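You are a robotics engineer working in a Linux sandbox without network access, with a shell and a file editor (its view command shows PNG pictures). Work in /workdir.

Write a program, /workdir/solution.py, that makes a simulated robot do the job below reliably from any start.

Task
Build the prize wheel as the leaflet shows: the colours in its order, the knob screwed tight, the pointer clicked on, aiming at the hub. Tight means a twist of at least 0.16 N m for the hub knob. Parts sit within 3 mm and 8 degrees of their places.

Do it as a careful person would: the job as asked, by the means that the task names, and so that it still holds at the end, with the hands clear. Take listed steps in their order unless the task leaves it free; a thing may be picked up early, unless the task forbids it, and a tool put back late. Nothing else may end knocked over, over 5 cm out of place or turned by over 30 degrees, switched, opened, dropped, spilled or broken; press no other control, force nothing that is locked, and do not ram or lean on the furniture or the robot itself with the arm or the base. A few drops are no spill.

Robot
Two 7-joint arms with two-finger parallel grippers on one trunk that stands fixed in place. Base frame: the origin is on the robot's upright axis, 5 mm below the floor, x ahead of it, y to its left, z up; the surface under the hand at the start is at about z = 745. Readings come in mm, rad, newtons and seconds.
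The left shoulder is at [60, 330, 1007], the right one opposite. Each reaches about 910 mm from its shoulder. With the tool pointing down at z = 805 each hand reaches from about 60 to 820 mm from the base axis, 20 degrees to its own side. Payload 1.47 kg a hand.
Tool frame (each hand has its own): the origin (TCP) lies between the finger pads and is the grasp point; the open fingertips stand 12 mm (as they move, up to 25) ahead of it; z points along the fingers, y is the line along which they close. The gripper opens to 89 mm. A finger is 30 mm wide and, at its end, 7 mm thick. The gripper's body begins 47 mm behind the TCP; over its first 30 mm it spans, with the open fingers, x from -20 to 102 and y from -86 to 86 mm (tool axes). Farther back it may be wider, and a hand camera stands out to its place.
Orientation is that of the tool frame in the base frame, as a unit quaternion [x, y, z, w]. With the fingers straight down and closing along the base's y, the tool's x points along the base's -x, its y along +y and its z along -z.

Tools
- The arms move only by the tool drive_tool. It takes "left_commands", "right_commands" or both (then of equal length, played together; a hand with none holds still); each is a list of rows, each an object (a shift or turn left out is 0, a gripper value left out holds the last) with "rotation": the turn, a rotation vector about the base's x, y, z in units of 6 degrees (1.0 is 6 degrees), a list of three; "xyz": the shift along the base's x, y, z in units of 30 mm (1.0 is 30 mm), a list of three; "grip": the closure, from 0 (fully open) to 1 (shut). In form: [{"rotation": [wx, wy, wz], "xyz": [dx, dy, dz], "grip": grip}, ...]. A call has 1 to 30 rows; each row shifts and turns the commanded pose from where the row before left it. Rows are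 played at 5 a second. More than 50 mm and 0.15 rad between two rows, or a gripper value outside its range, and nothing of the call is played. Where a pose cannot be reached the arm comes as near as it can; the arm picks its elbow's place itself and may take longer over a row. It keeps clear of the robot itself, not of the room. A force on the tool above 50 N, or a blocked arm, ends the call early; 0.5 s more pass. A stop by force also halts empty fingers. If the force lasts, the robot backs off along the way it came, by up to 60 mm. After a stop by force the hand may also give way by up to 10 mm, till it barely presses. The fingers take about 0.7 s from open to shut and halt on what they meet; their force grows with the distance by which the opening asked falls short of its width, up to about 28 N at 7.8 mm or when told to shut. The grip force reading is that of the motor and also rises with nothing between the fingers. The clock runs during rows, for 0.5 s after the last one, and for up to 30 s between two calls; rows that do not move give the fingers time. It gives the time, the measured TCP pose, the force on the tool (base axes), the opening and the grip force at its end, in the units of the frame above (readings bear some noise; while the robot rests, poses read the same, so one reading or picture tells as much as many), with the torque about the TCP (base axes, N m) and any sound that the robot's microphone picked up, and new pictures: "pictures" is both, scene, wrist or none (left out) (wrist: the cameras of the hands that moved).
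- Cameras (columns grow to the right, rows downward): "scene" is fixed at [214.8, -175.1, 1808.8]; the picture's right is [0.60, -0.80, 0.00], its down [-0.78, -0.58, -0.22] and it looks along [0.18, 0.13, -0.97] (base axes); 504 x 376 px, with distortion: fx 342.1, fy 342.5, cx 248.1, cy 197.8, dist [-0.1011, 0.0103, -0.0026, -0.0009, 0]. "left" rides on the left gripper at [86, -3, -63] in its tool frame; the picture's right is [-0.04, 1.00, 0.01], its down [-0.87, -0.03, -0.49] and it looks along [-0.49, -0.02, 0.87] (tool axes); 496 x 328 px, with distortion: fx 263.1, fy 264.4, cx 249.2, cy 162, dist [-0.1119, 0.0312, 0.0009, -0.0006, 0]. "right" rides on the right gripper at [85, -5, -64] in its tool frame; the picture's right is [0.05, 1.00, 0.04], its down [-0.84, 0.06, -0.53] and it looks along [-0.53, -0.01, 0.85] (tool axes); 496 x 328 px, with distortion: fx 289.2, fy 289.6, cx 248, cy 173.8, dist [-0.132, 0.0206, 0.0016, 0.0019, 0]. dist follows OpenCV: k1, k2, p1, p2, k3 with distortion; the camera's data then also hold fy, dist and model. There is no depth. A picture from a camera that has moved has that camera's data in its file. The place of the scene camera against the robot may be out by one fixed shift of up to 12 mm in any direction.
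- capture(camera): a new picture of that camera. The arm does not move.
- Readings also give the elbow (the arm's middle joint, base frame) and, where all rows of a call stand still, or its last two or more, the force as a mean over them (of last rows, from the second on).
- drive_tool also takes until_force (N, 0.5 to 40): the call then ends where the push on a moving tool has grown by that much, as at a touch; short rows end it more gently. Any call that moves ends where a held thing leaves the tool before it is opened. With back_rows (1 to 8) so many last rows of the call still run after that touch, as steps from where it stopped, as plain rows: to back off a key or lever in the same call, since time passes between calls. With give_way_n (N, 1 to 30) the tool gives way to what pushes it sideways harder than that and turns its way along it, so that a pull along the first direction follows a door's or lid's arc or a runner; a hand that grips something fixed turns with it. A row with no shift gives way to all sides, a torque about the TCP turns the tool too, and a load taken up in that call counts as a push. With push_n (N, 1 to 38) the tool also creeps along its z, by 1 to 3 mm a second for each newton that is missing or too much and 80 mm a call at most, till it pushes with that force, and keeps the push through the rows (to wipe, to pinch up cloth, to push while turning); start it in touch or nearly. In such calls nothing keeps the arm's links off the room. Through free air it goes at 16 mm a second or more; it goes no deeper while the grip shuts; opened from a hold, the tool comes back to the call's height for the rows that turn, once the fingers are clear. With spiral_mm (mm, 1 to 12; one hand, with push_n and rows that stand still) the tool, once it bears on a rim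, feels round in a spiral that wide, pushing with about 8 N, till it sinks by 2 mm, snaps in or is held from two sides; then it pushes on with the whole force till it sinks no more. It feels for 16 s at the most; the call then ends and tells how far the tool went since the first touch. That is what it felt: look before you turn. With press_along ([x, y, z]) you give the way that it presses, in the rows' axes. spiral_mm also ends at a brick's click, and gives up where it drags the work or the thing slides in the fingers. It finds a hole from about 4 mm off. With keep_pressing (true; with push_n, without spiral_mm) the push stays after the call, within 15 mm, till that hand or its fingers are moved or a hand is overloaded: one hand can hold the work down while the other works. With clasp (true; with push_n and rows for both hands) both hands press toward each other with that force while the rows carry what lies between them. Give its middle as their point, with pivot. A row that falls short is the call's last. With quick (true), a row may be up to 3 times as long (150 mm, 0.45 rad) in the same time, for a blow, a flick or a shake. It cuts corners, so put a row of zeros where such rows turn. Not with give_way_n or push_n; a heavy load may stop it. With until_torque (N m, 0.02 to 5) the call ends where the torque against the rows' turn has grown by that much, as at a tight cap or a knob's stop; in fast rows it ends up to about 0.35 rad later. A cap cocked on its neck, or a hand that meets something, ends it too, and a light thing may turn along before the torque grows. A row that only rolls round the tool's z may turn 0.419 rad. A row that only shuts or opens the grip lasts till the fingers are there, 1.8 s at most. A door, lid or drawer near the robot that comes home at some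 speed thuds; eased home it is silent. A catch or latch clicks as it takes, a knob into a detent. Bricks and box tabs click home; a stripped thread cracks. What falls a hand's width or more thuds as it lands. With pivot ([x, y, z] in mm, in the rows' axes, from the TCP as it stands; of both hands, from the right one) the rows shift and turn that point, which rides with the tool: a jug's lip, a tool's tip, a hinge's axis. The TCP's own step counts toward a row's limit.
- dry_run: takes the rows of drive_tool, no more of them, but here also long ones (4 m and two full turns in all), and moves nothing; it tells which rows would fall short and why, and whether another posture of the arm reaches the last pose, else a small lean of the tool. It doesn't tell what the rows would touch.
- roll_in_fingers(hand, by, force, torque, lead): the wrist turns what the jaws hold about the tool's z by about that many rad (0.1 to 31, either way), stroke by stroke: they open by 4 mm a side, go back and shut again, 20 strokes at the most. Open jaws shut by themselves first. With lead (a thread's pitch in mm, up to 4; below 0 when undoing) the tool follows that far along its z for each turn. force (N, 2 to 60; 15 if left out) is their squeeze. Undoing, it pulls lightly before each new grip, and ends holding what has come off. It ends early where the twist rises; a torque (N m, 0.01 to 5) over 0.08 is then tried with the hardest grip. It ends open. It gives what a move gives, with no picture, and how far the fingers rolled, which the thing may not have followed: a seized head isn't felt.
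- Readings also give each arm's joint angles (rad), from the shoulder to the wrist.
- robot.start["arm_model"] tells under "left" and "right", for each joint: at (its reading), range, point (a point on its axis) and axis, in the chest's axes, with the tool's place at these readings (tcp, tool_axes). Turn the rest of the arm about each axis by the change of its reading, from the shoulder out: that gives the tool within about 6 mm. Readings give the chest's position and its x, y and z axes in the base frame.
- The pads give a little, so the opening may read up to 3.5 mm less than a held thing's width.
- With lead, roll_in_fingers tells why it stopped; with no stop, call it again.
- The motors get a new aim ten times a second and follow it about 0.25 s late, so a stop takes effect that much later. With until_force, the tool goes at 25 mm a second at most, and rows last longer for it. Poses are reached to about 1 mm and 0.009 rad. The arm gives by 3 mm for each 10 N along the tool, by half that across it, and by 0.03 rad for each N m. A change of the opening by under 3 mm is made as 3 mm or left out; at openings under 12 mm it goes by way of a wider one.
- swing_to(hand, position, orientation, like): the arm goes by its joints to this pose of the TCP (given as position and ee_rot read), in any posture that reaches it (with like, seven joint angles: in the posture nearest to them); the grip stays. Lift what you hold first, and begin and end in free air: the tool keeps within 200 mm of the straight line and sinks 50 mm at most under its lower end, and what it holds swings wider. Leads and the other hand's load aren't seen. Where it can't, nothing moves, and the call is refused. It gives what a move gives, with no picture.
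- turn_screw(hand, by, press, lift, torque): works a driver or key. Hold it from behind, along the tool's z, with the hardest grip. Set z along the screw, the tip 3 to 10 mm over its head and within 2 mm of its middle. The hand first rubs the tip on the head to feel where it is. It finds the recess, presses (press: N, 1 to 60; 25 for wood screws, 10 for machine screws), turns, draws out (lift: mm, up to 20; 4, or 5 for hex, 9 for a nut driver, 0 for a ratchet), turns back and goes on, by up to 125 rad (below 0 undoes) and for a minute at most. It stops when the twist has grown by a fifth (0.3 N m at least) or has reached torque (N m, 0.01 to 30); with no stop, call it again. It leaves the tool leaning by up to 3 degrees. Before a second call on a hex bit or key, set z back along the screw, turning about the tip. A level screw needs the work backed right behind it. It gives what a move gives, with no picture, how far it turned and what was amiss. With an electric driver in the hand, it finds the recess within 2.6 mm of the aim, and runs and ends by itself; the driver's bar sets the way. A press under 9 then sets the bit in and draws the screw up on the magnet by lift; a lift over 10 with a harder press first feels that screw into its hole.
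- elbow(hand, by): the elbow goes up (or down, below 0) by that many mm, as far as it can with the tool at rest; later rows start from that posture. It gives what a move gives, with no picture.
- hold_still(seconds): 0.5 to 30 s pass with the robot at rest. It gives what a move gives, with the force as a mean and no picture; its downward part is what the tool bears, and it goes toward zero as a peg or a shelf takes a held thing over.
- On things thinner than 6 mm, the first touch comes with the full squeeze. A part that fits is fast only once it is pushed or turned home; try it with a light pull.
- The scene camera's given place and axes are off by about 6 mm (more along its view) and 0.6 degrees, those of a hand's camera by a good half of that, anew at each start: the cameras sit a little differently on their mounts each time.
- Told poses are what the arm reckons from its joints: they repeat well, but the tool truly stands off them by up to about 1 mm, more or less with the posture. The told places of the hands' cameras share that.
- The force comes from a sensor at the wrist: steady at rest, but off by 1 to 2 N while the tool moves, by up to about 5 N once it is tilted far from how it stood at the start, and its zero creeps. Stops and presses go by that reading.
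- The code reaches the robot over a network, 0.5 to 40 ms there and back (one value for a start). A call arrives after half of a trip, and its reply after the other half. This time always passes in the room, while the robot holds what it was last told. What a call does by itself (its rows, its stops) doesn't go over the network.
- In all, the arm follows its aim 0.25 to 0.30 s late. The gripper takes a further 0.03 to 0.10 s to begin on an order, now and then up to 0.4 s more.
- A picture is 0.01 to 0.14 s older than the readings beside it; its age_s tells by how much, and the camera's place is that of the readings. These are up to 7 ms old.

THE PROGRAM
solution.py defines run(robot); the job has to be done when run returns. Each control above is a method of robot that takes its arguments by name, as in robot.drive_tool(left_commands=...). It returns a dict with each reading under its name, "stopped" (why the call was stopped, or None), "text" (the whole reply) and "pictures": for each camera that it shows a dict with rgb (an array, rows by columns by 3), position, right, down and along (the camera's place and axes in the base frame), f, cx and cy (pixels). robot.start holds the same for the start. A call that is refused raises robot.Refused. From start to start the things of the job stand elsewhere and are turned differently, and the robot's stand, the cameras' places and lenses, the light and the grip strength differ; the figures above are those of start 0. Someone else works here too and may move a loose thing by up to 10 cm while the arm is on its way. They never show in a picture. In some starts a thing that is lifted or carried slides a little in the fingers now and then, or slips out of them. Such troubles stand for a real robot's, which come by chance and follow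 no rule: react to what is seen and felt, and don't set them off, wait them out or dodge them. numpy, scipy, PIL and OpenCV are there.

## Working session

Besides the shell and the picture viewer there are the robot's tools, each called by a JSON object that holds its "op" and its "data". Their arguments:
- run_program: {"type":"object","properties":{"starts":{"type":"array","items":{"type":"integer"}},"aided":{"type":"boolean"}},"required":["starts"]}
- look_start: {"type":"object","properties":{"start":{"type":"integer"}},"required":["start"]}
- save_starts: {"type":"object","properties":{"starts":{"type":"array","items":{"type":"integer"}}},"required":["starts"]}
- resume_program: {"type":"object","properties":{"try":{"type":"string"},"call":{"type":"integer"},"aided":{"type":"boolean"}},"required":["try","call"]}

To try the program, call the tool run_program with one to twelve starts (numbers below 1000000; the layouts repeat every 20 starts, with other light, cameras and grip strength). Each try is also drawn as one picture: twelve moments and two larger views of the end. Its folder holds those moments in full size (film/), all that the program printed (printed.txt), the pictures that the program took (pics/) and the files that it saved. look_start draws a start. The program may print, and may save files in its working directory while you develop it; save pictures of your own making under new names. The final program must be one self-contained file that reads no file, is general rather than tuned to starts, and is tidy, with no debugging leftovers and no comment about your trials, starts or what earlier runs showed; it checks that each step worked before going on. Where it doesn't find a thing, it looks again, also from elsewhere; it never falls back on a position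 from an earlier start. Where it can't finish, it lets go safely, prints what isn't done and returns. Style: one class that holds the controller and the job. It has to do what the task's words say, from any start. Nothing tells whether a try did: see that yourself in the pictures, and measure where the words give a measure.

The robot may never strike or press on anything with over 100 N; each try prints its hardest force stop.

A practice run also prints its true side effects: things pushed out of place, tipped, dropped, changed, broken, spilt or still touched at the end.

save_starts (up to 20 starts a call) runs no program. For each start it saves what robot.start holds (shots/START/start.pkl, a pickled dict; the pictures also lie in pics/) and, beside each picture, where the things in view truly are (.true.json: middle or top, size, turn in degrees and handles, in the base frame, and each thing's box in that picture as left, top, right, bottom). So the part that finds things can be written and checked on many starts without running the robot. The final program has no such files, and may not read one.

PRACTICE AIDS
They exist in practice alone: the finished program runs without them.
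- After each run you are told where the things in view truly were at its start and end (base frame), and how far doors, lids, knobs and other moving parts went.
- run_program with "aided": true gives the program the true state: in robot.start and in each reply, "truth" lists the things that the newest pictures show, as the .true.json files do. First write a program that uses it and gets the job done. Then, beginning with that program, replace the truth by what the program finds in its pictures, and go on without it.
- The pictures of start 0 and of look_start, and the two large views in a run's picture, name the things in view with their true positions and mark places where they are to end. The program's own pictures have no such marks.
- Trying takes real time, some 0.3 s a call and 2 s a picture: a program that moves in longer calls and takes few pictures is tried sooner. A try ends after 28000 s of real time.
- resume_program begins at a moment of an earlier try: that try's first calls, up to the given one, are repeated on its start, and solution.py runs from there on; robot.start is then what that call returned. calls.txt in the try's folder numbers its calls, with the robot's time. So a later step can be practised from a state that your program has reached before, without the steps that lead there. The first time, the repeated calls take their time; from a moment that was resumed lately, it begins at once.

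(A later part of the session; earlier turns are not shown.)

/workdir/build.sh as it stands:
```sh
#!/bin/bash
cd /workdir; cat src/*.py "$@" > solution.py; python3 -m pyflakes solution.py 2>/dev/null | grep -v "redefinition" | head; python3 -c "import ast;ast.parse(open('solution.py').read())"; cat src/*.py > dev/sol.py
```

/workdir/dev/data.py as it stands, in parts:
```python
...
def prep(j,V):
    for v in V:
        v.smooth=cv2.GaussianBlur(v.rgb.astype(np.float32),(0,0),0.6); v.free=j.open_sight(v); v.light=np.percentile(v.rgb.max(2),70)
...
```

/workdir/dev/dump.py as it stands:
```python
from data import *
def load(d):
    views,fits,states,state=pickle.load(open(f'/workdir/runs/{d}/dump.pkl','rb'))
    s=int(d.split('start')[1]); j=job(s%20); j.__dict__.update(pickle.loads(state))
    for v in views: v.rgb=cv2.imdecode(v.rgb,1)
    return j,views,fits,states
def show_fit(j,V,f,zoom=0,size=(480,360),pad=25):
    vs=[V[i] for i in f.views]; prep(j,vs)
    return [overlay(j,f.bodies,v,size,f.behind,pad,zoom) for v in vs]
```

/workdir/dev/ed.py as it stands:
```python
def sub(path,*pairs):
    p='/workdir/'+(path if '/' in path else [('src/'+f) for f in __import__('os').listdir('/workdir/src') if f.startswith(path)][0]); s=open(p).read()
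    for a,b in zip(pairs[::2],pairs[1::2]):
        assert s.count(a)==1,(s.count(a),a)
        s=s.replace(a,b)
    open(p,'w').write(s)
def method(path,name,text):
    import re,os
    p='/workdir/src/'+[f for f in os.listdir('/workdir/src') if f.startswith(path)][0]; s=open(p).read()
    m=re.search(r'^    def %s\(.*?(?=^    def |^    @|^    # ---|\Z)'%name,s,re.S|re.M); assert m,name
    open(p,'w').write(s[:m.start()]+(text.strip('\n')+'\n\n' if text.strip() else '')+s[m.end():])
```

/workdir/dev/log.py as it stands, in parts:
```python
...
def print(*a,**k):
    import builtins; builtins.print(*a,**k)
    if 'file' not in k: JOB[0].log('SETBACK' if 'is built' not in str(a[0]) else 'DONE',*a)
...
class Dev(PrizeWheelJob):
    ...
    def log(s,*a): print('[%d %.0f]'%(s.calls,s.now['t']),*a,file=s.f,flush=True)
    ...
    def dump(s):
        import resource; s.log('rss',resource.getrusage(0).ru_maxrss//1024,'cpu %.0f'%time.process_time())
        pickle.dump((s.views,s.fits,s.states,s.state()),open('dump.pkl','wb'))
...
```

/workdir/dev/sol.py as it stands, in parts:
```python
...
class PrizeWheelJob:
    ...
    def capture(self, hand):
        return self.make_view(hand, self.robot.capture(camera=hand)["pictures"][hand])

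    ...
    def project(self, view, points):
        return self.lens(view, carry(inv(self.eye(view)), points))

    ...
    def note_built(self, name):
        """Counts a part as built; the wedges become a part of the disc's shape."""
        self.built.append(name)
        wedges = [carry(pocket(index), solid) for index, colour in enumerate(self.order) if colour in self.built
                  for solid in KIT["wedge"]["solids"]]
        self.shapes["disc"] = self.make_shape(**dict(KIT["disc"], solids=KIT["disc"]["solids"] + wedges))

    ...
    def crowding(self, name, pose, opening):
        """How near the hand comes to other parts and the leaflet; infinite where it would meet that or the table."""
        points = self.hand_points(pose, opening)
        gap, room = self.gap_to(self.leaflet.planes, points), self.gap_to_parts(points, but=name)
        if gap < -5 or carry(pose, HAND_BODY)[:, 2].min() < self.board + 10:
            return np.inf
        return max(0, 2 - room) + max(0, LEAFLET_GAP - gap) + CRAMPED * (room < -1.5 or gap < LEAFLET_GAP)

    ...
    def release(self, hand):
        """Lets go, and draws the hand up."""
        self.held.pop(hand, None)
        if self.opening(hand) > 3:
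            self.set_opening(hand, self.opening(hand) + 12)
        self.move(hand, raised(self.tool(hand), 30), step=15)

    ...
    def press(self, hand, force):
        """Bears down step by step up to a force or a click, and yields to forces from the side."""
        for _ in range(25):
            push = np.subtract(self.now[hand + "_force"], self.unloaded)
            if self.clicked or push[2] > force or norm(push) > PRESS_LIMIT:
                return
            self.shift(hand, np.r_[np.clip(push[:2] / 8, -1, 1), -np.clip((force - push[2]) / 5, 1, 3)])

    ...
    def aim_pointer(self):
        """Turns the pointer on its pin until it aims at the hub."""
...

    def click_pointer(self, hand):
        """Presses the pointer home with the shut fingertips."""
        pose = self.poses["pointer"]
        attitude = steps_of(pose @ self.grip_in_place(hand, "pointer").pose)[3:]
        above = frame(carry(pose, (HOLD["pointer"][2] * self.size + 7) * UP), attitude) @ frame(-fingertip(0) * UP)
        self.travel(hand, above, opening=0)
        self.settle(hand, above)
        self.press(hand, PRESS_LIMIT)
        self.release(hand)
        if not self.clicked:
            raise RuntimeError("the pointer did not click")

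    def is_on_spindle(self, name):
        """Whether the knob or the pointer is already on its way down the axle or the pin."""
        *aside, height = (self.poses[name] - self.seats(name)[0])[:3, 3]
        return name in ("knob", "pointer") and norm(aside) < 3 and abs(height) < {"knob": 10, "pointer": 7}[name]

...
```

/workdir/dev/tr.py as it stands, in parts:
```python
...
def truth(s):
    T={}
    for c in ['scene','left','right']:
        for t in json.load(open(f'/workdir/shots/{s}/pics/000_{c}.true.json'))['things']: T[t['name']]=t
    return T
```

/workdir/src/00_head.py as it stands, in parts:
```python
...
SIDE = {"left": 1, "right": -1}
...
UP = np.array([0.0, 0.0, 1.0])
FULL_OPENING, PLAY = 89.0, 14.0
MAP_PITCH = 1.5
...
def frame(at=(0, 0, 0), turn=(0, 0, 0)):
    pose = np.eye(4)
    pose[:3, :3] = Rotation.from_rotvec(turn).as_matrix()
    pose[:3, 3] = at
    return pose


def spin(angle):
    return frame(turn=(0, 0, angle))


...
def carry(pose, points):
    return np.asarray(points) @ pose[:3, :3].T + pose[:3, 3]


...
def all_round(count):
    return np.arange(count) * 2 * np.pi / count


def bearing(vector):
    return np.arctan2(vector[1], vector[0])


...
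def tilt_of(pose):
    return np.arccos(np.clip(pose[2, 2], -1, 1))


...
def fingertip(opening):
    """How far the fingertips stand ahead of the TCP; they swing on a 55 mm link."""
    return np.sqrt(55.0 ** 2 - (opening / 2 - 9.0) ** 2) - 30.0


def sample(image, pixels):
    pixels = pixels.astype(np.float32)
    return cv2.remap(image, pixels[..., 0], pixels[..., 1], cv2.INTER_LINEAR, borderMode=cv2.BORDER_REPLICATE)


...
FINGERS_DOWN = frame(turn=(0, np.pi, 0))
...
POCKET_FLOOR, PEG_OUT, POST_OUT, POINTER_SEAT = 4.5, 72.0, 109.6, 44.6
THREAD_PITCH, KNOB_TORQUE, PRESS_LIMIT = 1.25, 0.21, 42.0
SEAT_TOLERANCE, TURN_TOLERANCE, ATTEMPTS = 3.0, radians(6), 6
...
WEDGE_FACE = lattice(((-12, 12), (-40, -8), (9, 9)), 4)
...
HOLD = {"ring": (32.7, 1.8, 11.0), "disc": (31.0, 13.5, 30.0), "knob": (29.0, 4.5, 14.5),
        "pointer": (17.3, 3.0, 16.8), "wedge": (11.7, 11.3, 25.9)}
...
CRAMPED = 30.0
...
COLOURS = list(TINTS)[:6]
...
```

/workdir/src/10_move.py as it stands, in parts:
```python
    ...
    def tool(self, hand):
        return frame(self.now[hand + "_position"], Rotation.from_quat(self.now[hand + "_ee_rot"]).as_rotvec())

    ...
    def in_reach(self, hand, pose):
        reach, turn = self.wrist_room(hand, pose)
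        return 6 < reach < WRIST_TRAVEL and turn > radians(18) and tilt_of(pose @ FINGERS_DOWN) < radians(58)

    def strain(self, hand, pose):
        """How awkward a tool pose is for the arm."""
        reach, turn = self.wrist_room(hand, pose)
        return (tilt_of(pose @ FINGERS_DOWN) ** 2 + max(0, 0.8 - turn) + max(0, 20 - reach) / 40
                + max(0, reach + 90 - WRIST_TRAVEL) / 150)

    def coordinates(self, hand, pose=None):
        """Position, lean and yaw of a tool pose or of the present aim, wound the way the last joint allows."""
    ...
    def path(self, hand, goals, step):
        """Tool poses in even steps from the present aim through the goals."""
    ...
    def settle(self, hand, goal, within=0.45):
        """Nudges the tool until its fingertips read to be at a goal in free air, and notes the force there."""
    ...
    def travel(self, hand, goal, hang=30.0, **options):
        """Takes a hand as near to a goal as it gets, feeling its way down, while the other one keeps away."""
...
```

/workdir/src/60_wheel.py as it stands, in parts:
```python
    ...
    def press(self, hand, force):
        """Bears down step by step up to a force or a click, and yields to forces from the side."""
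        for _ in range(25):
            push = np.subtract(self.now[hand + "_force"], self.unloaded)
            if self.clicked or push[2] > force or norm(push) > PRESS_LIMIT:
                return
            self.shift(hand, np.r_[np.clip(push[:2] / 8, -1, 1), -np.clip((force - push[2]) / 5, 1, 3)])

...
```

```bash
cd /workdir; grep -A75 "== install pointer" runs/036_start87/log.txt | grep -v "until_force': 8" | cut -c1-235 | sed 's/drive_tool left//' | awk '!/seat pointer/ || (++n%6==0)'; ./py - <<'EOF'
from dump import *
for s,n in ((93,'blue prize wedge'),(87,'wheel pointer')):
    j,V,F,S=load('036_start%d'%s)
    last=None
    for v in V:
        t=v.truth.get(n)
        if t and t['centre']!=last: print(s,v.id,v.call,t['centre'],t['tilt'],t['yaw'],t['foot_top_z'],v.truth['wheel stand']['centre'],v.truth['wheel stand']['foot_top_z']); last=t['centre']
    print(j.size)
EOF
```

```text
[334 640] == install pointer
[341 654] loose pointer f47 0.86 tilt 0 [ 0.6  0.  -0.6  0.1  0. ]
[341 654] take pointer lean 8 yaw 150 w 16.7
[345 664]      {'until_force': 4} [737.2, 172.3, 788.0] F [0.1, -0.2, -0.6] M 0.0 w 30.8 []
[349 672] held pointer f48 d [-0.8 -0.2 -0.1 -0.  -0.2 -0. ] | pointer 0.72 n44 [-0.3  0.5  0.2 -0.3  0.2] | stand 0.85 n130 [ 0.2  0.5  0.4 -0.3  0. ] | disc 0.77 n259 [ 1.9  0.1  2.2 -0.1  0.2]
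[354 676] held pointer f49 d [ 0.   0.1 -0.1  0.  -0.4 -0.2] | pointer 0.78 n43 [-0.8  0.7  0.2 -0.  -0.9] | stand 0.62 n121 [ 2.7 -1.   0.3 -0.2  0. ] | disc 0.77 n97 [ 1.6 -0.2  1.7 -0.2  0.2]
[362 683]      {'until_force': 5} [678.3, -10.3, 842.4] F [0.0, -0.2, 0.3] M 0.0 w 16.7 ['stopped in row 6 (left hand): FORCE th']
[362 685] lowered pointer 11.2
[363 685]      {'push_n': 6, 'spiral_mm': 3, 'press_along': [-0.0, -0.0, -1.0]} [675.3, -9.4, 832.3] F [-0.3, -0.4, 0.8] M 0.01 w 16.7 ['the left tool went since the first touch: [-3.0, 0.9, -9.9]', 'stopped in row 3 (le
[364 690]      {'until_force': 5} [675.5, -9.5, 832.3] F [-2.1, 0.5, 3.8] M 0.01 w 16.7 []
[364 691] lowered pointer 1.1
[370 698] seat pointer f55 d [ 0.2 -0.1  1.4  0.4  0.8 -0.3] | pointer 0.86 n160 [ 0.9  0.7  0.4 -0.4  0.9] | stand 0.86 n135 [ 0.5  0.6  0.5 -0.4  0. ] | disc 0.83 n1717 [1.1 0.3 0.4 0.  0.2]
[375 707] press [675.5, -8.5, 847.5] [-0.4, 0.1, -0.4]
[376 708] press [675.8, -8.7, 845.5] [-1.0, 0.0, 1.8]
[377 708] press [675.8, -8.8, 845.4] [-2.5, 0.7, 5.7]
[378 709] press [675.7, -8.9, 845.2] [-2.9, 2.0, 8.9]
[379 710] press [675.6, -8.7, 845.1] [-3.0, 1.9, 10.9]
[380 711] press [675.6, -8.8, 845.0] [-4.5, 2.4, 14.2]
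[381 712] press [675.3, -9.0, 844.9] [-5.8, 3.5, 18.4]
[382 712] press [675.2, -9.1, 844.5] [-5.9, 3.4, 20.6]
[383 713] press [675.1, -8.8, 844.0] [-5.9, 2.8, 22.6]
[384 714] press [675.5, -9.3, 843.3] [-3.9, 2.3, 25.0]
[385 714] press [675.7, -9.4, 843.1] [-3.1, 1.6, 26.9]
[386 715] press [675.8, -9.3, 843.1] [-5.0, 2.7, 30.5]
[387 716] press [675.8, -9.4, 843.0] [-5.0, 3.2, 32.6]
[388 717] press [675.8, -9.4, 842.8] [-4.9, 2.2, 34.7]
[389 718] press [675.7, -9.3, 842.8] [-3.4, 1.6, 36.0]
[390 718] press [675.7, -9.3, 842.8] [-4.0, 2.0, 37.2]
[391 719] press [675.7, -9.4, 842.8] [-4.7, 2.1, 38.5]
[392 719]      {} [675.8, -8.9, 845.8] F [-4.9, 1.9, 6.4] M -0.01 w 0.0 ['stopped in row 1 (left hand): the arm was blocked; the commanded pose is now the measured one']
[392 720] press [675.8, -8.9, 845.8] [-4.9, 1.9, 6.4]
[393 721] press [675.8, -8.8, 845.7] [-5.2, 2.2, 9.6]
[394 722] press [675.7, -8.9, 845.6] [-4.3, 2.5, 11.2]
[395 723] press [675.6, -8.8, 845.4] [-5.0, 2.3, 14.1]
[396 724] press [675.8, -8.9, 845.3] [-6.5, 3.0, 18.0]
[397 724] press [675.6, -8.9, 844.6] [-6.1, 2.9, 20.0]
[398 725] press [675.2, -8.8, 843.7] [-6.0, 2.8, 22.0]
[399 726] press [675.5, -9.2, 843.3] [-4.7, 2.3, 24.5]
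[400 727] SETBACK the pointer did not click
[402 728]     drive_tool right {'until_force': 15} [390.0, -440.2, 1098.8] F [0.1, -0.3, 0.4] M 0.0 w 88.8 []
[404 733]      {'until_force': 15} [675.6, -9.5, 939.6] F [0.0, 0.0, -0.4] M -0.01 w 11.9 []
[404 736] FIND WHEEL left
[411 744] loose pointer f58 0.86 tilt 0 [ 0.8  0.2  0.6 -0.2  0. ]
[417 756] seat pointer f62 d [ 0.4 -0.2  1.8  0.7  0.3 -3.7] | pointer 0.65 n161 [ 0.1 -3.   0.6 18.8  0.8] | stand 0.87 n135 [-0.1  0.5  0.4 -0.5  0. ] | disc 0.83 n1741 [ 0.7 -0.   0.6 -0.2  0.2]
[421 762] press [675.6, -10.9, 848.7] [-0.6, 0.3, -0.3]
[422 763] press [675.8, -11.2, 845.7] [-0.2, 0.2, 0.1]
[423 764] press [675.8, -11.3, 845.5] [-2.1, 0.9, 3.8]
[424 765] press [675.9, -11.3, 845.4] [-4.3, 2.0, 7.5]
[425 765] press [675.6, -11.2, 845.3] [-3.0, 1.2, 10.5]
[426 766] press [675.8, -11.0, 845.3] [-4.4, 2.0, 14.0]
[427 767] press [675.9, -11.1, 845.2] [-6.4, 3.1, 17.9]
[428 768] press [675.8, -11.1, 844.8] [-6.2, 2.8, 20.0]
[429 768] press [675.7, -11.6, 843.9] [-6.4, 2.7, 21.2]
[430 769] press [676.0, -11.7, 843.1] [-5.1, 2.3, 23.4]
[431 770] press [676.1, -11.7, 843.0] [-4.5, 1.8, 26.8]
[432 771] press [676.2, -11.6, 842.9] [-5.4, 2.7, 29.2]
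[433 772] press [676.2, -11.6, 842.9] [-5.4, 2.7, 32.1]
[434 772] press [676.2, -11.6, 842.9] [-6.4, 3.3, 34.3]
93 0 1 [318.0, -80.0, 757.0] 11 -143.0 [733.0, 781.0] [526.0, 9.0, 786.0] [748.0, 825.0]
93 41 148 [317.0, -80.0, 757.0] 10 -144.0 [733.0, 781.0] [525.0, 9.0, 786.0] [748.0, 825.0]
93 57 229 [294.0, -201.0, 747.0] 149 134.0 [707.0, 787.0] [525.0, 9.0, 786.0] [748.0, 825.0]
1.0646658377979639
87 0 1 [730.0, 176.0, 768.0] 0 -120.0 [759.0, 776.0] [604.0, 20.0, 794.0] [759.0, 829.0]
87 81 349 [668.0, -7.0, 862.0] 0 -112.0 [854.0, 871.0] [603.0, 20.0, 794.0] [759.0, 829.0]
87 82 354 [669.0, -7.0, 828.0] 1 -112.0 [820.0, 837.0] [603.0, 20.0, 794.0] [759.0, 829.0]
87 83 368 [668.0, -7.0, 812.0] 0 -112.0 [804.0, 821.0] [603.0, 20.0, 794.0] [759.0, 829.0]
87 85 407 [669.0, -8.0, 812.0] 0 -113.0 [804.0, 821.0] [605.0, 20.0, 794.0] [759.0, 829.0]
87 90 453 [670.0, -9.0, 812.0] 0 -115.0 [804.0, 821.0] [606.0, 20.0, 794.0] [759.0, 829.0]
87 95 498 [671.0, -10.0, 812.0] 0 -115.0 [804.0, 821.0] [607.0, 20.0, 794.0] [759.0, 829.0]
87 100 544 [672.0, -10.0, 812.0] 0 -116.0 [804.0, 821.0] [608.0, 20.0, 794.0] [759.0, 829.0]
87 105 589 [673.0, -11.0, 812.0] 0 -117.0 [804.0, 821.0] [610.0, 20.0, 794.0] [759.0, 829.0]
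0.9630960494917237
```

```bash
cd /workdir && grep -E "^\[36[2-6] " runs/036_start87/log.txt | cut -c1-520; grep -c heard runs/036_start87/log.txt; grep -h -A12 "lowered pointer 1\.[0-9]" runs/036_start9[01]/log.txt | grep -v seat | cut -c1-120 | head -4; grep -h -B9 -A1 "heard: snap" runs/036_start9[01]/log.txt | cut -c1-140; ls -d runs/*_start{7,27,47,67}; ./py - <<'EOF'
from dump import *
for d in sorted(glob.glob('runs/0[12]*_start7')+glob.glob('runs/0[12]*_start27'))+['runs/036_start90','runs/036_start91','runs/036_start92']:
    if not os.path.exists(d+'/dump.pkl'): continue
    try: j,V,F,S=load(d[5:])
    except Exception as e: continue
    out=[]
    for v in V:
        t=v.truth.get('wheel pointer')
        if t and (not out or t['foot_top_z']!=out[-1]): out.append(t['foot_top_z'])
    print(d,'%.3f'%j.size,out[-3:],V[-1].truth['wheel stand']['foot_top_z'])
EOF
```

```text
[362 683]     drive_tool left {'until_force': 5} [678.3, -10.3, 842.4] F [0.0, -0.2, 0.3] M 0.0 w 16.7 ['stopped in row 6 (left hand): FORCE th']
[362 685] lowered pointer 11.2
[363 685]     drive_tool left {'push_n': 6, 'spiral_mm': 3, 'press_along': [-0.0, -0.0, -1.0]} [675.3, -9.4, 832.3] F [-0.3, -0.4, 0.8] M 0.01 w 16.7 ['the left tool went since the first touch: [-3.0, 0.9, -9.9]', 'stopped in row 3 (left hand): it sank and bears again, or is held from two sides; the commanded pose is now the measured one']
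[364 690]     drive_tool left {'until_force': 5} [675.5, -9.5, 832.3] F [-2.1, 0.5, 3.8] M 0.01 w 16.7 []
[364 691] lowered pointer 1.1
0
[353 704] lowered pointer 1.8
[361 714]     drive_tool left {'until_force': 8} [525.2, 152.4, 833.9] F [-0.5, 0.1, 0.4] M 0.0 w 0.0 []
[362 717] press [525.5, 152.5, 831.6] [-0.3, -0.3, 0.4]
[363 718] press [525.7, 152.3, 828.5] [-0.4, -0.1, 0.3]
[359 710] seat pointer f53 d [-0.  -0.2  1.3 -0.4  0.9  4.1] | pointer 0.63 n130 [ 3.3 -4.4  1.  26.2  1. ] | stand 0.79 n128 [-0.4 -0.4  0.
[359 710] seat pointer f54 d [-0.1 -0.2  1.4 -0.4  1.1  0.1] | pointer 0.85 n131 [ 0.6 -0.6  1.1 -0.7  1.2] | stand 0.79 n141 [-0.4 -0.4  0.
[359 710] seat pointer f55 d [-0.2 -0.2  1.4 -0.5  1.1  0.1] | pointer 0.85 n131 [ 0.6 -0.6  1.1 -0.7  1.2] | stand 0.79 n141 [-0.4 -0.4  0.
[361 714]     drive_tool left {'until_force': 8} [525.2, 152.4, 833.9] F [-0.5, 0.1, 0.4] M 0.0 w 0.0 []
[362 717] press [525.5, 152.5, 831.6] [-0.3, -0.3, 0.4]
[363 718] press [525.7, 152.3, 828.5] [-0.4, -0.1, 0.3]
[364 718] press [526.0, 152.2, 827.1] [-0.5, 0.0, 3.1]
[365 719] press [526.1, 151.9, 826.8] [-4.6, 1.3, 10.3]
[366 720] press [526.2, 151.9, 826.7] [-5.1, 1.3, 13.8]
[367 720]     drive_tool left {} [526.3, 151.8, 825.5] F [-5.8, 1.9, 18.4] M 0.0 w 0.0 ['heard: snap']
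[367 720] press [526.3, 151.8, 825.5] [-5.8, 1.9, 18.4]
--
[355 719] press [670.5, 69.2, 838.5] [-0.6, 0.2, -0.1]
[356 720] press [670.9, 69.1, 838.0] [-1.9, 0.7, 2.7]
[357 721] press [670.9, 69.0, 838.0] [-4.3, 1.7, 6.9]
[358 721] press [670.8, 68.9, 837.9] [-4.9, 2.4, 10.5]
[359 722] press [670.8, 68.9, 837.8] [-6.5, 2.6, 13.9]
[360 723] press [670.8, 68.8, 837.7] [-7.0, 3.2, 17.1]
[361 724] press [670.7, 68.9, 837.7] [-5.7, 2.7, 20.0]
[362 724] press [671.0, 69.1, 837.4] [-6.0, 2.1, 23.5]
[363 725] press [671.1, 69.0, 837.1] [-5.5, 2.3, 25.2]
[364 725]     drive_tool left {} [671.1, 68.6, 836.1] F [-6.1, 2.5, 27.6] M -0.03 w 0.0 ['heard: snap']
[364 726] press [671.1, 68.6, 836.1] [-6.1, 2.5, 27.6]
runs/010_start27
runs/016_start7
runs/023_start67
runs/024_start67
runs/025_start67
runs/016_start7 0.959 [[840.0, 857.0], [822.0, 839.0], [803.0, 819.0]] [759.0, 829.0]
runs/036_start90 0.952 [[801.0, 819.0], [786.0, 803.0], [785.0, 802.0]] [742.0, 811.0]
runs/036_start91 1.011 [[812.0, 830.0], [796.0, 814.0], [795.0, 812.0]] [749.0, 822.0]
runs/036_start92 1.037 [[807.0, 826.0], [791.0, 809.0], [790.0, 808.0]] [743.0, 819.0]ls: cannot access 'runs/*_start47': No such file or directory
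```

```bash
cd /workdir && python - <<'EOF'
import glob,re
rows=[]
for f in sorted(glob.glob('runs/0[123]*/log.txt')):
    L=open(f).read().split('\n')
    k=[i for i,l in enumerate(L) if 'heard: snap' in l]
    if not k: continue
    size=re.findall(r'size (\d\.\d+)',' '.join(L))
    i=k[0]+1; seq=[]
    while i>0 and ('] press' in L[i] or 'heard' in L[i]):
        m=re.search(r'press \[(.*?)\] \[(.*?)\]',L[i])
        if m: seq.append((eval(m[1])[2],eval(m[2])[2]))
        i-=1
    seq=[s for s in seq[::-1] if s[1]>5]
    if len(seq)<2 or not size: continue
    rows.append((float(size[-1]),f[5:16],seq[-2][1],seq[-1][1],round(seq[0][0]-seq[-2][0],1),round(seq[0][0]-seq[-1][0],1),re.search(r' w (\S+)',L[k[0]])[1]))
for r in sorted(rows): print(*r)
EOF
```

```text
0.946 024_start70 14.8 17.5 0.2 1.4 0.0
0.952 036_start90 13.8 18.4 0.1 1.3 0.0
0.968 027_start84 21.4 23.1 0.8 1.7 0.0
0.969 025_start64 24.2 26.2 1.9 2.8 0.0
0.97 020_start4/ 23.9 27.7 1.6 2.4 0.0
0.97 022_start4/ 25.1 28.5 1.5 2.7 0.0
0.975 026_start77 21.4 23.4 0.6 1.9 0.0
0.978 020_start17 13.4 17.5 0.1 0.9 0.0
0.978 022_start17 13.4 16.3 0.3 0.9 0.0
0.981 017_start0/ 19.1 21.8 0.4 1.3 0.0
0.981 027_start80 25.2 28.0 0.5 1.1 0.0
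0.982 024_start60 26.1 29.4 0.7 1.4 0.0
0.992 017_start3/ 15.9 18.3 0.3 1.0 0.0
0.994 024_start63 21.8 26.2 1.0 1.8 0.0
1.002 020_start18 21.4 24.8 0.4 1.7 0.0
1.006 026_start78 26.3 28.4 1.7 2.6 0.0
1.008 022_start11 14.4 16.6 0.3 1.2 0.0
1.011 036_start91 25.2 27.6 0.9 1.9 0.0
1.012 020_start5/ 25.9 27.9 1.5 2.3 0.0
1.012 026_start65 19.0 23.0 0.2 1.1 0.0
1.013 026_start75 20.0 24.4 0.4 1.2 0.0
1.014 022_start15 25.0 27.1 0.8 2.0 0.0
1.015 024_start66 24.3 26.8 0.9 1.6 0.0
1.015 036_start85 17.4 20.3 0.4 1.3 0.0
1.025 022_start14 22.7 24.5 0.4 1.7 0.0
1.025 026_start74 23.4 25.4 0.6 1.7 0.0
1.037 036_start92 25.7 27.6 0.5 1.4 0.0
1.039 020_start12 15.3 19.2 0.4 1.2 0.0
1.05 025_start61 20.6 24.8 0.6 1.3 0.0
1.06 022_start19 18.0 22.1 0.4 1.2 0.0
1.06 026_start73 29.9 31.5 1.3 2.0 0.0
1.06 026_start79 19.6 21.4 0.3 1.2 0.0
1.063 020_start13 29.7 31.6 1.2 2.2 0.0
1.071 036_start88 14.2 17.9 0.2 1.3 0.0
1.072 025_start68 15.6 19.7 0.0 0.9 0.0
1.073 017_start8/ 20.9 23.2 0.8 1.5 0.0
1.081 020_start9/ 27.6 30.3 0.4 1.6 0.0
1.082 036_start89 22.8 26.7 0.4 0.7 0.0
1.083 025_start69 26.4 28.1 0.2 1.6 0.0
1.1 022_start2/ 20.6 23.6 0.6 1.4 0.0
1.101 022_start16 24.4 25.7 0.3 1.5 0.0
1.101 026_start76 21.2 23.3 0.2 1.4 0.0
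```

```bash
cd /workdir && sed -n 372,376p runs/036_start87/calls.txt; cat > solution.py <<'EOF'
def run(robot):
    def P(r):
        T={t['name']:t for t in robot.capture(camera='left')['truth']}
        print(r['t'],r['left_position'],r['left_force'],[l for l in r['text'].split('\n') if 'heard' in l],(r['stopped'] or '')[:60],[(T[n]['tilt'],T[n]['foot_top_z']) for n in ('wheel stand','wheel pointer') if n in T])
    print(robot.start['left_ee_rot'])
    for f in (6,18,24,30,34,38,38):
        P(robot.drive_tool(left_commands=[{'xyz':[0,0,0]}]*6,push_n=f,press_along=[0,0,-1],keep_pressing=True))
EOF
```

```text
372 704.1 s drive_tool
373 705.1 s drive_tool
374 706.1 s drive_tool
375 706.9 s drive_tool
376 707.6 s drive_tool
```

{"op": "resume_program", "data": {"try": "036_start87", "call": 375, "aided": true}}

```text
start 87: the program ran to its end; ended at 719 s after 14 calls; force stops 0; side effects: prize pointer is still touched; picture: runs/037_start87/film.png
truly, at the start (base frame, mm): wheel stand middle [604.0, 20.0, 794.0], turned -112.0 degrees; bearing ring middle [779.0, 392.0, 755.0], turned 156.0 degrees; wheel disc middle [555.0, 228.0, 774.0], turned 177.0 degrees; purple prize wedge middle [549.0, -122.0, 772.0], turned -109.0 degrees; yellow prize wedge middle [368.0, -303.0, 766.0], turned -91.0 degrees; blue prize wedge middle [406.0, -56.0, 767.0], turned -150.0 degrees; orange prize wedge middle [684.0, -260.0, 772.0], turned -60.0 degrees; green prize wedge middle [519.0, -341.0, 762.0], turned 74.0 degrees; red prize wedge middle [673.0, -156.0, 772.0], turned 137.0 degrees; hub knob middle [731.0, 267.0, 770.0], turned -66.0 degrees; wheel pointer middle [730.0, 176.0, 768.0], turned -120.0 degrees; wheel parts board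 middle [599.0, 30.0, 754.0], turned -101.0 degrees
truly, at the end (base frame, mm): wheel stand middle [606.0, 19.0, 795.0], turned -113.0 degrees; wheel disc middle [583.0, 29.0, 804.0], turned -173.0 degrees; purple prize wedge middle [629.0, 9.0, 805.0], turned -113.0 degrees; yellow prize wedge middle [590.0, -20.0, 806.0], turned -173.0 degrees; blue prize wedge middle [544.0, -2.0, 808.0], turned 127.0 degrees; orange prize wedge middle [538.0, 47.0, 808.0], turned 67.0 degrees; green prize wedge middle [577.0, 77.0, 808.0], turned 7.0 degrees; red prize wedge middle [623.0, 59.0, 806.0], turned -53.0 degrees; hub knob middle [584.0, 28.0, 831.0], turned -98.0 degrees; wheel pointer middle [671.0, -8.0, 810.0], turned -112.0 degrees; wheel parts board middle [599.0, 30.0, 754.0], turned -101.0 degrees; wheel leaflet middle [912.0, 8.0, 882.0], turned -91.0 degrees; grinder parts board middle [550.0, -113.0, 434.0], turned -101.0 degrees
[0.98, -0.192, 0.059, 0.012]
708.6 [675.7, -9.0, 845.6] [-2.2, 1.3, 5.7] []  [(0, [759.0, 829.0]), (1, [803.0, 821.0])]
710.4 [676.4, -9.4, 844.7] [-7.5, 4.2, 17.6] []  [(1, [758.0, 831.0]), (1, [803.0, 820.0])]
712.2 [677.6, -10.1, 843.7] [-8.6, 4.3, 24.1] []  [(2, [757.0, 833.0]), (2, [802.0, 820.0])]
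714.0 [677.7, -10.0, 842.8] [-11.7, 6.1, 29.3] ['heard: snap']  [(2, [757.0, 834.0]), (2, [801.0, 819.0])]
715.7 [677.9, -10.1, 842.8] [-14.5, 7.4, 34.2] []  [(2, [757.0, 834.0]), (2, [801.0, 819.0])]
717.5 [678.2, -10.2, 842.7] [-16.6, 8.6, 38.0] []  [(2, [757.0, 834.0]), (2, [801.0, 819.0])]
719.3 [678.1, -10.4, 842.7] [-16.1, 8.2, 37.6] []  [(2, [757.0, 834.0]), (2, [801.0, 819.0])]
```

```bash
cd /workdir && cat > solution.py <<'EOF'
import numpy as np
def run(robot):
    def P(r):
        T={t['name']:t for t in robot.capture(camera='left')['truth']}
        print(r['t'],r['left_position'],r['left_force'],r['left_torque'],[l for l in r['text'].split('\n') if 'heard' in l],(r['stopped'] or '')[:60],[(T[n]['tilt'],T[n]['foot_top_z']) for n in ('wheel stand','wheel pointer') if n in T])
    r=robot.start
    for i in range(15):
        push=np.array(r['left_force'])
        r=robot.drive_tool(left_commands=[{'xyz':(np.r_[np.clip(push[:2] / 8, -1, 1), -np.clip((42 - push[2]) / 5, 1, 3)]/30).tolist()}])
        if i in(3,6,9,12,14) or 'heard' in r['text']: P(r)
    for f in (34,38):
        P(robot.drive_tool(left_commands=[{'xyz':[0,0,0]}]*6,push_n=f,press_along=[0,0,-1],keep_pressing=True))
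EOF
```

```text
(no output)
```

{"op": "resume_program", "data": {"try": "036_start87", "call": 375, "aided": true}}

```text
start 87: the program ran to its end; ended at 722 s after 24 calls; force stops 0; side effects: prize pointer is still touched; picture: runs/038_start87/film.png
truly, at the start (base frame, mm): wheel stand middle [604.0, 20.0, 794.0], turned -112.0 degrees; bearing ring middle [779.0, 392.0, 755.0], turned 156.0 degrees; wheel disc middle [555.0, 228.0, 774.0], turned 177.0 degrees; purple prize wedge middle [549.0, -122.0, 772.0], turned -109.0 degrees; yellow prize wedge middle [368.0, -303.0, 766.0], turned -91.0 degrees; blue prize wedge middle [406.0, -56.0, 767.0], turned -150.0 degrees; orange prize wedge middle [684.0, -260.0, 772.0], turned -60.0 degrees; green prize wedge middle [519.0, -341.0, 762.0], turned 74.0 degrees; red prize wedge middle [673.0, -156.0, 772.0], turned 137.0 degrees; hub knob middle [731.0, 267.0, 770.0], turned -66.0 degrees; wheel pointer middle [730.0, 176.0, 768.0], turned -120.0 degrees; wheel parts board middle [599.0, 30.0, 754.0], turned -101.0 degrees
truly, at the end (base frame, mm): wheel stand middle [605.0, 19.0, 795.0], turned -113.0 degrees; wheel disc middle [583.0, 29.0, 804.0], turned -173.0 degrees; purple prize wedge middle [629.0, 10.0, 805.0], turned -113.0 degrees; yellow prize wedge middle [590.0, -20.0, 806.0], turned -173.0 degrees; blue prize wedge middle [543.0, -1.0, 808.0], turned 127.0 degrees; orange prize wedge middle [538.0, 47.0, 808.0], turned 67.0 degrees; green prize wedge middle [577.0, 77.0, 808.0], turned 7.0 degrees; red prize wedge middle [622.0, 59.0, 806.0], turned -53.0 degrees; hub knob middle [583.0, 29.0, 831.0], turned -98.0 degrees; wheel pointer middle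 [670.0, -8.0, 809.0], turned -112.0 degrees; wheel parts board middle [599.0, 30.0, 754.0], turned -101.0 degrees; wheel leaflet middle [912.0, 8.0, 882.0], turned -91.0 degrees; grinder parts board middle [550.0, -113.0, 434.0], turned -101.0 degrees
709.9 [675.4, -8.9, 845.3] [-2.9, 1.7, 10.6] [0.07, 0.05, 0.0] []  [(0, [759.0, 829.0]), (1, [803.0, 821.0])]
712.2 [675.4, -8.9, 844.3] [-6.1, 3.6, 20.4] [0.05, 0.13, -0.01] []  [(1, [759.0, 830.0]), (2, [802.0, 820.0])]
714.5 [675.9, -9.1, 843.0] [-3.2, 1.8, 27.1] [0.04, 0.2, -0.01] []  [(2, [757.0, 833.0]), (4, [800.0, 819.0])]
716.9 [675.8, -9.2, 842.8] [-4.9, 2.1, 34.7] [0.1, 0.22, 0.0] []  [(2, [757.0, 833.0]), (4, [800.0, 819.0])]
718.4 [675.7, -9.2, 842.8] [-3.9, 2.1, 37.3] [0.06, 0.21, -0.01] []  [(2, [757.0, 833.0]), (4, [800.0, 819.0])]
720.2 [675.7, -9.2, 842.9] [-1.6, 0.5, 33.5] [0.07, 0.13, 0.0] []  [(2, [757.0, 833.0]), (4, [800.0, 819.0])]
722.0 [675.8, -9.3, 842.8] [-4.1, 2.0, 37.4] [0.07, 0.19, 0.0] []  [(2, [757.0, 833.0]), (4, [800.0, 819.0])]
```

```bash
cd /workdir; ./py - <<'EOF'
from ed import *
method('60','click_pointer','''    def click_pointer(self, hand):
        """Presses the pointer home with the shut fingertips: flat on its top, or else with their edge on its axis."""
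        above, poses = carry(self.poses["pointer"], (HOLD["pointer"][2] * self.size + 7) * UP), []
        outward = frame(above, bearing(above - self.shoulder[hand]) * UP)
        for lean, turn in product(radians((0, 6, 12, 20, 30, 40)), all_round(4)):
            pose = outward @ frame(turn=(0, -lean, 0)) @ spin(turn) @ FINGERS_DOWN
            poses.append(pose @ frame(np.r_[np.sign(pose[2, :2].round(3)) * FINGERTIP_EDGE, -fingertip(0)]))
        goal = min(poses, key=lambda pose: 6 * tilt_of(pose @ FINGERS_DOWN) + self.strain(hand, pose)
                   + self.crowding("pointer", pose, 0) + CRAMPED * (not self.in_reach(hand, pose)))
        self.travel(hand, goal, opening=0)
        self.settle(hand, goal)
        self.press(hand, PRESS_LIMIT)
        self.release(hand)
        if not self.clicked:
            raise RuntimeError("the pointer did not click")
''')
sub('00','FULL_OPENING, PLAY = 89.0, 14.0','FULL_OPENING, PLAY, FINGERTIP_EDGE = 89.0, 14.0, 6.5')
EOF
cat > dev/res2.py <<'EOF'

def run(robot):
    j=Dev(robot)
    T=j.T; j.__dict__.update(pickle.loads(pickle.load(open(f'/workdir/runs/036_start87/dump.pkl','rb'))[2]['pointer'])); j.T.update(T)
    j.note_built(j.built.pop()); j.cur='pointer'; j.aim={h:j.tool(h) for h in SIDE}
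    j.aim_pointer()
    ir=j.in_reach; j.in_reach=lambda h,p: ir(h,p) and tilt_of(p@FINGERS_DOWN)>=radians(MINLEAN)
    sh=j.shift
    def shift(h,d):
        sh(h,d); F=np.array(j.now['left_force']); M=np.array(j.now['left_torque'])*1000; j.robot.capture(camera='left'); tip=carry(j.tool(h),fingertip(0)*UP); rz=-24
        c=j.tool(h)[:2,3]+((rz*F[0]-M[1])/max(F[2],1),(M[0]+rz*F[1])/max(F[2],1))
        if F[2]>17: print(F,'contact',c,'from tip',c-tip[:2],j.T['wheel stand']['tilt'],j.T['wheel pointer']['tilt'],j.clicked,np.degrees(j.coordinates(h)[3:]))
    j.shift=shift; print(j.poses['pointer'][:3,3])
    try: j.click_pointer('left')
    except RuntimeError as e: print(e)
EOF
echo "MINLEAN=0" > tmp/ml.py; ./build.sh dev/log.py dev/res2.py tmp/ml.py
```

```text
(no output)
```

{"op": "resume_program", "data": {"try": "036_start87", "call": 366, "aided": true}}

```text
start 87: the program ran to its end; ended at 718 s after 31 calls; force stops 0; side effects: none; picture: runs/039_start87/film.png
truly, at the start (base frame, mm): wheel stand middle [604.0, 20.0, 794.0], turned -112.0 degrees; bearing ring middle [779.0, 392.0, 755.0], turned 156.0 degrees; wheel disc middle [555.0, 228.0, 774.0], turned 177.0 degrees; purple prize wedge middle [549.0, -122.0, 772.0], turned -109.0 degrees; yellow prize wedge middle [368.0, -303.0, 766.0], turned -91.0 degrees; blue prize wedge middle [406.0, -56.0, 767.0], turned -150.0 degrees; orange prize wedge middle [684.0, -260.0, 772.0], turned -60.0 degrees; green prize wedge middle [519.0, -341.0, 762.0], turned 74.0 degrees; red prize wedge middle [673.0, -156.0, 772.0], turned 137.0 degrees; hub knob middle [731.0, 267.0, 770.0], turned -66.0 degrees; wheel pointer middle [730.0, 176.0, 768.0], turned -120.0 degrees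; wheel parts board middle [599.0, 30.0, 754.0], turned -101.0 degrees
truly, at the end (base frame, mm): wheel stand middle [604.0, 20.0, 794.0], turned -112.0 degrees; wheel disc middle [581.0, 29.0, 802.0], turned -172.0 degrees; purple prize wedge middle [627.0, 10.0, 805.0], turned -112.0 degrees; yellow prize wedge middle [588.0, -19.0, 805.0], turned -172.0 degrees; blue prize wedge middle [542.0, -1.0, 805.0], turned 128.0 degrees; orange prize wedge middle [535.0, 48.0, 805.0], turned 68.0 degrees; green prize wedge middle [574.0, 78.0, 805.0], turned 7.0 degrees; red prize wedge middle [620.0, 60.0, 805.0], turned -52.0 degrees; hub knob middle [580.0, 29.0, 829.0], turned -98.0 degrees; wheel pointer middle [668.0, -7.0, 811.0], turned -112.0 degrees; wheel parts board middle [599.0, 30.0, 754.0], turned -101.0 degrees; wheel leaflet middle [912.0, 8.0, 882.0], turned -91.0 degrees
[678.1 -10.3 803.9]
[-4.8  2.9 18.7] contact [680.9 -11.6] from tip [ 1.5 -0.8] 0 1 False [-0.  -0.1  0.  61.2]
[-4.2  1.9 20.7] contact [681.7 -12.3] from tip [ 2.  -1.5] 1 1 False [-0.  -0.1  0.  61.2]
[-2.6  1.6 23.2] contact [678.8 -10.4] from tip [-1.3  0.8] 1 1 False [-0.  -0.1  0.  61.2]
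[-1.8  0.9 25. ] contact [679.8 -12.8] from tip [-0.9 -1.3] 2 2 False [-0.  -0.1  0.  61.2]
[-3.9  2.  27.7] contact [680.1 -11.2] from tip [-0.5  0.1] 2 2 True [-0.  -0.1  0.  61.2]
```

```bash
cd /workdir && echo "MINLEAN=10" > tmp/ml.py; ./build.sh dev/log.py dev/res2.py tmp/ml.py
```

```text
(no output)
```

{"op": "resume_program", "data": {"try": "036_start87", "call": 366, "aided": true}}

```text
start 87: the program ran to its end; ended at 729 s after 57 calls; force stops 0; side effects: none; picture: runs/040_start87/film.png
truly, at the start (base frame, mm): wheel stand middle [604.0, 20.0, 794.0], turned -112.0 degrees; bearing ring middle [779.0, 392.0, 755.0], turned 156.0 degrees; wheel disc middle [555.0, 228.0, 774.0], turned 177.0 degrees; purple prize wedge middle [549.0, -122.0, 772.0], turned -109.0 degrees; yellow prize wedge middle [368.0, -303.0, 766.0], turned -91.0 degrees; blue prize wedge middle [406.0, -56.0, 767.0], turned -150.0 degrees; orange prize wedge middle [684.0, -260.0, 772.0], turned -60.0 degrees; green prize wedge middle [519.0, -341.0, 762.0], turned 74.0 degrees; red prize wedge middle [673.0, -156.0, 772.0], turned 137.0 degrees; hub knob middle [731.0, 267.0, 770.0], turned -66.0 degrees; wheel pointer middle [730.0, 176.0, 768.0], turned -120.0 degrees; wheel parts board middle [599.0, 30.0, 754.0], turned -101.0 degrees
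truly, at the end (base frame, mm): wheel stand middle [604.0, 20.0, 794.0], turned -113.0 degrees; wheel disc middle [581.0, 29.0, 802.0], turned -173.0 degrees; purple prize wedge middle [627.0, 10.0, 805.0], turned -113.0 degrees; yellow prize wedge middle [588.0, -19.0, 805.0], turned -173.0 degrees; blue prize wedge middle [542.0, -1.0, 805.0], turned 127.0 degrees; orange prize wedge middle [536.0, 48.0, 805.0], turned 67.0 degrees; green prize wedge middle [575.0, 78.0, 805.0], turned 7.0 degrees; red prize wedge middle [621.0, 60.0, 805.0], turned -53.0 degrees; hub knob middle [581.0, 29.0, 829.0], turned -98.0 degrees; wheel pointer middle [669.0, -7.0, 812.0], turned -113.0 degrees; wheel parts board middle [599.0, 30.0, 754.0], turned -101.0 degrees; wheel leaflet middle [912.0, 8.0, 882.0], turned -91.0 degrees
[678.1 -10.4 804. ]
[-3.3  1.6 19.2] contact [681.5 -13.9] from tip [-4.9  0.7] 1 6 False [ -5.9 -10.6   0.   61.1]
[-2.   1.6 20.8] contact [682.9 -15.3] from tip [-4.6 -0. ] 2 7 False [ -5.9 -10.6   0.   61.1]
[-4.1  2.3 23.4] contact [686.1 -15.8] from tip [-1.7 -0.4] 2 8 False [ -5.9 -10.6   0.   61.1]
[-4.   2.2 25.8] contact [684.8 -15.3] from tip [-2.9 -0. ] 2 8 False [ -5.9 -10.6   0.   61.1]
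[-4.3  3.  28.9] contact [684.3 -14.4] from tip [-3.3  1.1] 2 8 False [ -5.9 -10.6   0.   61.1]
[-4.8  2.7 32.2] contact [684.2 -13.9] from tip [-3.5  1.5] 2 8 False [ -5.9 -10.6   0.   61.1]
[-5.6  3.2 33.4] contact [684.4 -14.8] from tip [-3.3  0.6] 2 8 False [ -5.9 -10.6   0.   61.1]
[-4.3  2.5 35. ] contact [684.2 -13.6] from tip [-3.6  1.8] 2 8 False [ -5.9 -10.6   0.   61.1]
[-5.1  3.1 36.2] contact [684.8 -15.1] from tip [-3.1  0.3] 2 8 False [ -5.9 -10.6   0.   61.1]
[-3.7  1.9 17.7] contact [686.8 -14.1] from tip [-3.1  2.4] 1 7 False [ -7.3 -13.2   0.   61. ]
[-2.8  1.7 19.7] contact [685.7 -16.8] from tip [-5.1  0.2] 2 8 False [ -7.3 -13.2   0.   61. ]
[-2.7  1.2 21.8] contact [688.8 -16.7] from tip [-2.1  0.2] 2 8 False [ -7.3 -13.2   0.   61. ]
the pointer did not click
```

```bash
cd /workdir && ./py - <<'EOF'
from ed import *
sub('60','''        self.press(hand, PRESS_LIMIT)
        self.release(hand)
''','''        self.press(hand, CLICK_FORCE)
        for sway in np.repeat((-1.0, 1.0, 1.0, -1.0), 4):
            if not self.clicked:
                self.shift(hand, sway * outward[:3, 0])
        self.release(hand)
''','''        """Presses the pointer home with the shut fingertips: flat on its top, or else with their edge on its axis."""
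''','''        """Presses the pointer home with the shut fingertips: flat on its top, or else with their edge on its axis.

        Where it sits cocked on the pin, a little sway under the load sets it straight.
        """
''')
sub('00','89.0, 14.0, 6.5','89.0, 14.0, 4.0','THREAD_PITCH, KNOB_TORQUE, PRESS_LIMIT = 1.25, 0.21, 42.0','THREAD_PITCH, KNOB_TORQUE, CLICK_FORCE, PRESS_LIMIT = 1.25, 0.21, 35.0, 42.0')
EOF
sed -i 's/if F\[2\]>17/if F[2]>27 or j.now["stopped"]/' dev/res2.py; ./build.sh dev/log.py dev/res2.py tmp/ml.py
```

```text
(no output)
```

{"op": "resume_program", "data": {"try": "036_start87", "call": 366, "aided": true}}

```text
start 87: the program ran to its end; ended at 725 s after 46 calls; force stops 0; side effects: none; picture: runs/041_start87/film.png
truly, at the start (base frame, mm): wheel stand middle [604.0, 20.0, 794.0], turned -112.0 degrees; bearing ring middle [779.0, 392.0, 755.0], turned 156.0 degrees; wheel disc middle [555.0, 228.0, 774.0], turned 177.0 degrees; purple prize wedge middle [549.0, -122.0, 772.0], turned -109.0 degrees; yellow prize wedge middle [368.0, -303.0, 766.0], turned -91.0 degrees; blue prize wedge middle [406.0, -56.0, 767.0], turned -150.0 degrees; orange prize wedge middle [684.0, -260.0, 772.0], turned -60.0 degrees; green prize wedge middle [519.0, -341.0, 762.0], turned 74.0 degrees; red prize wedge middle [673.0, -156.0, 772.0], turned 137.0 degrees; hub knob middle [731.0, 267.0, 770.0], turned -66.0 degrees; wheel pointer middle [730.0, 176.0, 768.0], turned -120.0 degrees; wheel parts board middle [599.0, 30.0, 754.0], turned -101.0 degrees
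truly, at the end (base frame, mm): wheel stand middle [604.0, 20.0, 794.0], turned -112.0 degrees; wheel disc middle [581.0, 29.0, 802.0], turned -172.0 degrees; purple prize wedge middle [627.0, 10.0, 805.0], turned -112.0 degrees; yellow prize wedge middle [588.0, -20.0, 805.0], turned -172.0 degrees; blue prize wedge middle [542.0, -1.0, 805.0], turned 128.0 degrees; orange prize wedge middle [536.0, 48.0, 805.0], turned 68.0 degrees; green prize wedge middle [574.0, 77.0, 805.0], turned 7.0 degrees; red prize wedge middle [620.0, 60.0, 805.0], turned -52.0 degrees; hub knob middle [581.0, 29.0, 829.0], turned -98.0 degrees; wheel pointer middle [669.0, -7.0, 811.0], turned -112.0 degrees; wheel parts board middle [599.0, 30.0, 754.0], turned -101.0 degrees; wheel leaflet middle [912.0, 8.0, 882.0], turned -91.0 degrees
[678.1 -10.2 804. ]
[-3.6  1.9 28.7] contact [681.3 -12.6] from tip [-3.9  1.6] 2 7 False [ -5.8 -10.5   0.   61.1]
[-4.6  2.3 30. ] contact [682.  -12.2] from tip [-3.2  2. ] 2 7 False [ -5.8 -10.5   0.   61.1]
[-2.6  1.3 30.1] contact [680.4 -11.7] from tip [-4.9  2.5] 2 7 False [ -5.8 -10.5   0.   61.1]
[-3.3  1.7 31.3] contact [680.6 -12. ] from tip [-4.7  2.2] 2 7 False [ -5.8 -10.5   0.   61.1]
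[-4.   2.1 32.5] contact [680.8 -12. ] from tip [-4.5  2.2] 2 7 False [ -5.8 -10.5   0.   61.1]
[-2.   1.2 32.5] contact [681.3 -13.3] from tip [-3.9  0.8] 2 5 True [ -5.8 -10.5   0.   61.1]
```

```bash
cd /workdir && sed -i 's/        for _ in range(25):/        for _ in range(32):/' src/60_wheel.py && ./build.sh dev/log.py && cat > tmp/pr.py <<'EOF'
from dump import *
def measure(j,pose,v):
    face=sample(v.smooth,j.project(v,carry(pose,j.size*WEDGE_FACE))[None])[0]
    return np.percentile(norm(np.diff(np.log(face+8),axis=0),axis=1),70)
up=[];down=[]
for d in sorted(glob.glob('runs/02[267]_*')+glob.glob('runs/036_*')):
    j,V,F,S=load(d[5:])
    for f in F:
        if f.tag!='loose' or f.name not in COLOURS or f.bodies[0].score<0.58: continue
        vs=[V[i] for i in f.views]; prep(j,vs); t=vs[-1].truth[f.name+' prize wedge']['tilt']
        (down if t>100 else up).append((np.round(np.mean([measure(j,f.bodies[0].pose,v) for v in vs]),3),np.round([measure(j,f.bodies[0].pose,v) for v in vs],3).tolist(),d[5:],f.name,t))
up.sort(); print(len(up),np.percentile([u[0] for u in up],[5,50,95]))
for u in up[:5]+sorted(down): print(u)
EOF
./py tmp/pr.py | cut -c1-170
```

```text
206 [0.05 0.09 0.15]
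(np.float32(0.038), [0.02800000086426735, 0.04699999839067459], '027_start82', 'blue', 62)
(np.float32(0.04), [0.029999999329447746, 0.05000000074505806], '027_start82', 'blue', 63)
(np.float32(0.04), [0.032999999821186066, 0.04800000041723251], '022_start11', 'orange', 0)
(np.float32(0.045), [0.061000000685453415, 0.028999999165534973], '027_start83', 'orange', 10)
(np.float32(0.046), [0.04100000113248825, 0.052000001072883606], '022_start19', 'blue', 0)
(np.float32(0.015), [0.014999999664723873, 0.01600000075995922], '036_start93', 'blue', 149)
(np.float32(0.016), [0.014000000432133675, 0.017999999225139618], '036_start93', 'blue', 149)
(np.float32(0.016), [0.014000000432133675, 0.017999999225139618, 0.01600000075995922], '036_start93', 'blue', 149)
(np.float32(0.017), [0.014000000432133675, 0.01600000075995922, 0.02199999988079071], '036_start93', 'blue', 149)
(np.float32(0.017), [0.014999999664723873, 0.01899999938905239], '036_start93', 'blue', 149)
(np.float32(0.018), [0.013000000268220901, 0.017000000923871994, 0.024000000208616257], '036_start93', 'blue', 149)
(np.float32(0.018), [0.019999999552965164, 0.017000000923871994], '036_start93', 'blue', 149)
(np.float32(0.018), [0.019999999552965164, 0.017000000923871994, 0.017000000923871994], '036_start93', 'blue', 149)
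(np.float32(0.021), [0.013000000268220901, 0.029999999329447746], '027_start86', 'blue', 147)
(np.float32(0.023), [0.026000000536441803, 0.020999999716877937], '027_start86', 'blue', 147)
(np.float32(0.025), [0.01899999938905239, 0.02800000086426735, 0.02800000086426735], '027_start86', 'blue', 147)
(np.float32(0.027), [0.017999999225139618, 0.03500000014901161], '027_start86', 'blue', 147)
(np.float32(0.027), [0.02500000037252903, 0.029999999329447746], '027_start86', 'blue', 147)
(np.float32(0.031), [0.026000000536441803, 0.03200000151991844, 0.03400000184774399], '027_start86', 'blue', 147)
(np.float32(0.031), [0.029999999329447746, 0.032999999821186066], '027_start86', 'blue', 147)
(np.float32(0.031), [0.03099999949336052, 0.03099999949336052], '027_start86', 'blue', 147)
(np.float32(0.032), [0.03400000184774399, 0.03099999949336052], '027_start86', 'blue', 147)
(np.float32(0.035), [0.03700000047683716, 0.032999999821186066], '027_start86', 'blue', 147)
(np.float32(0.036), [0.032999999821186066, 0.039000000804662704], '027_start86', 'blue', 147)
(np.float32(0.036), [0.035999998450279236, 0.035999998450279236], '027_start86', 'blue', 147)
```

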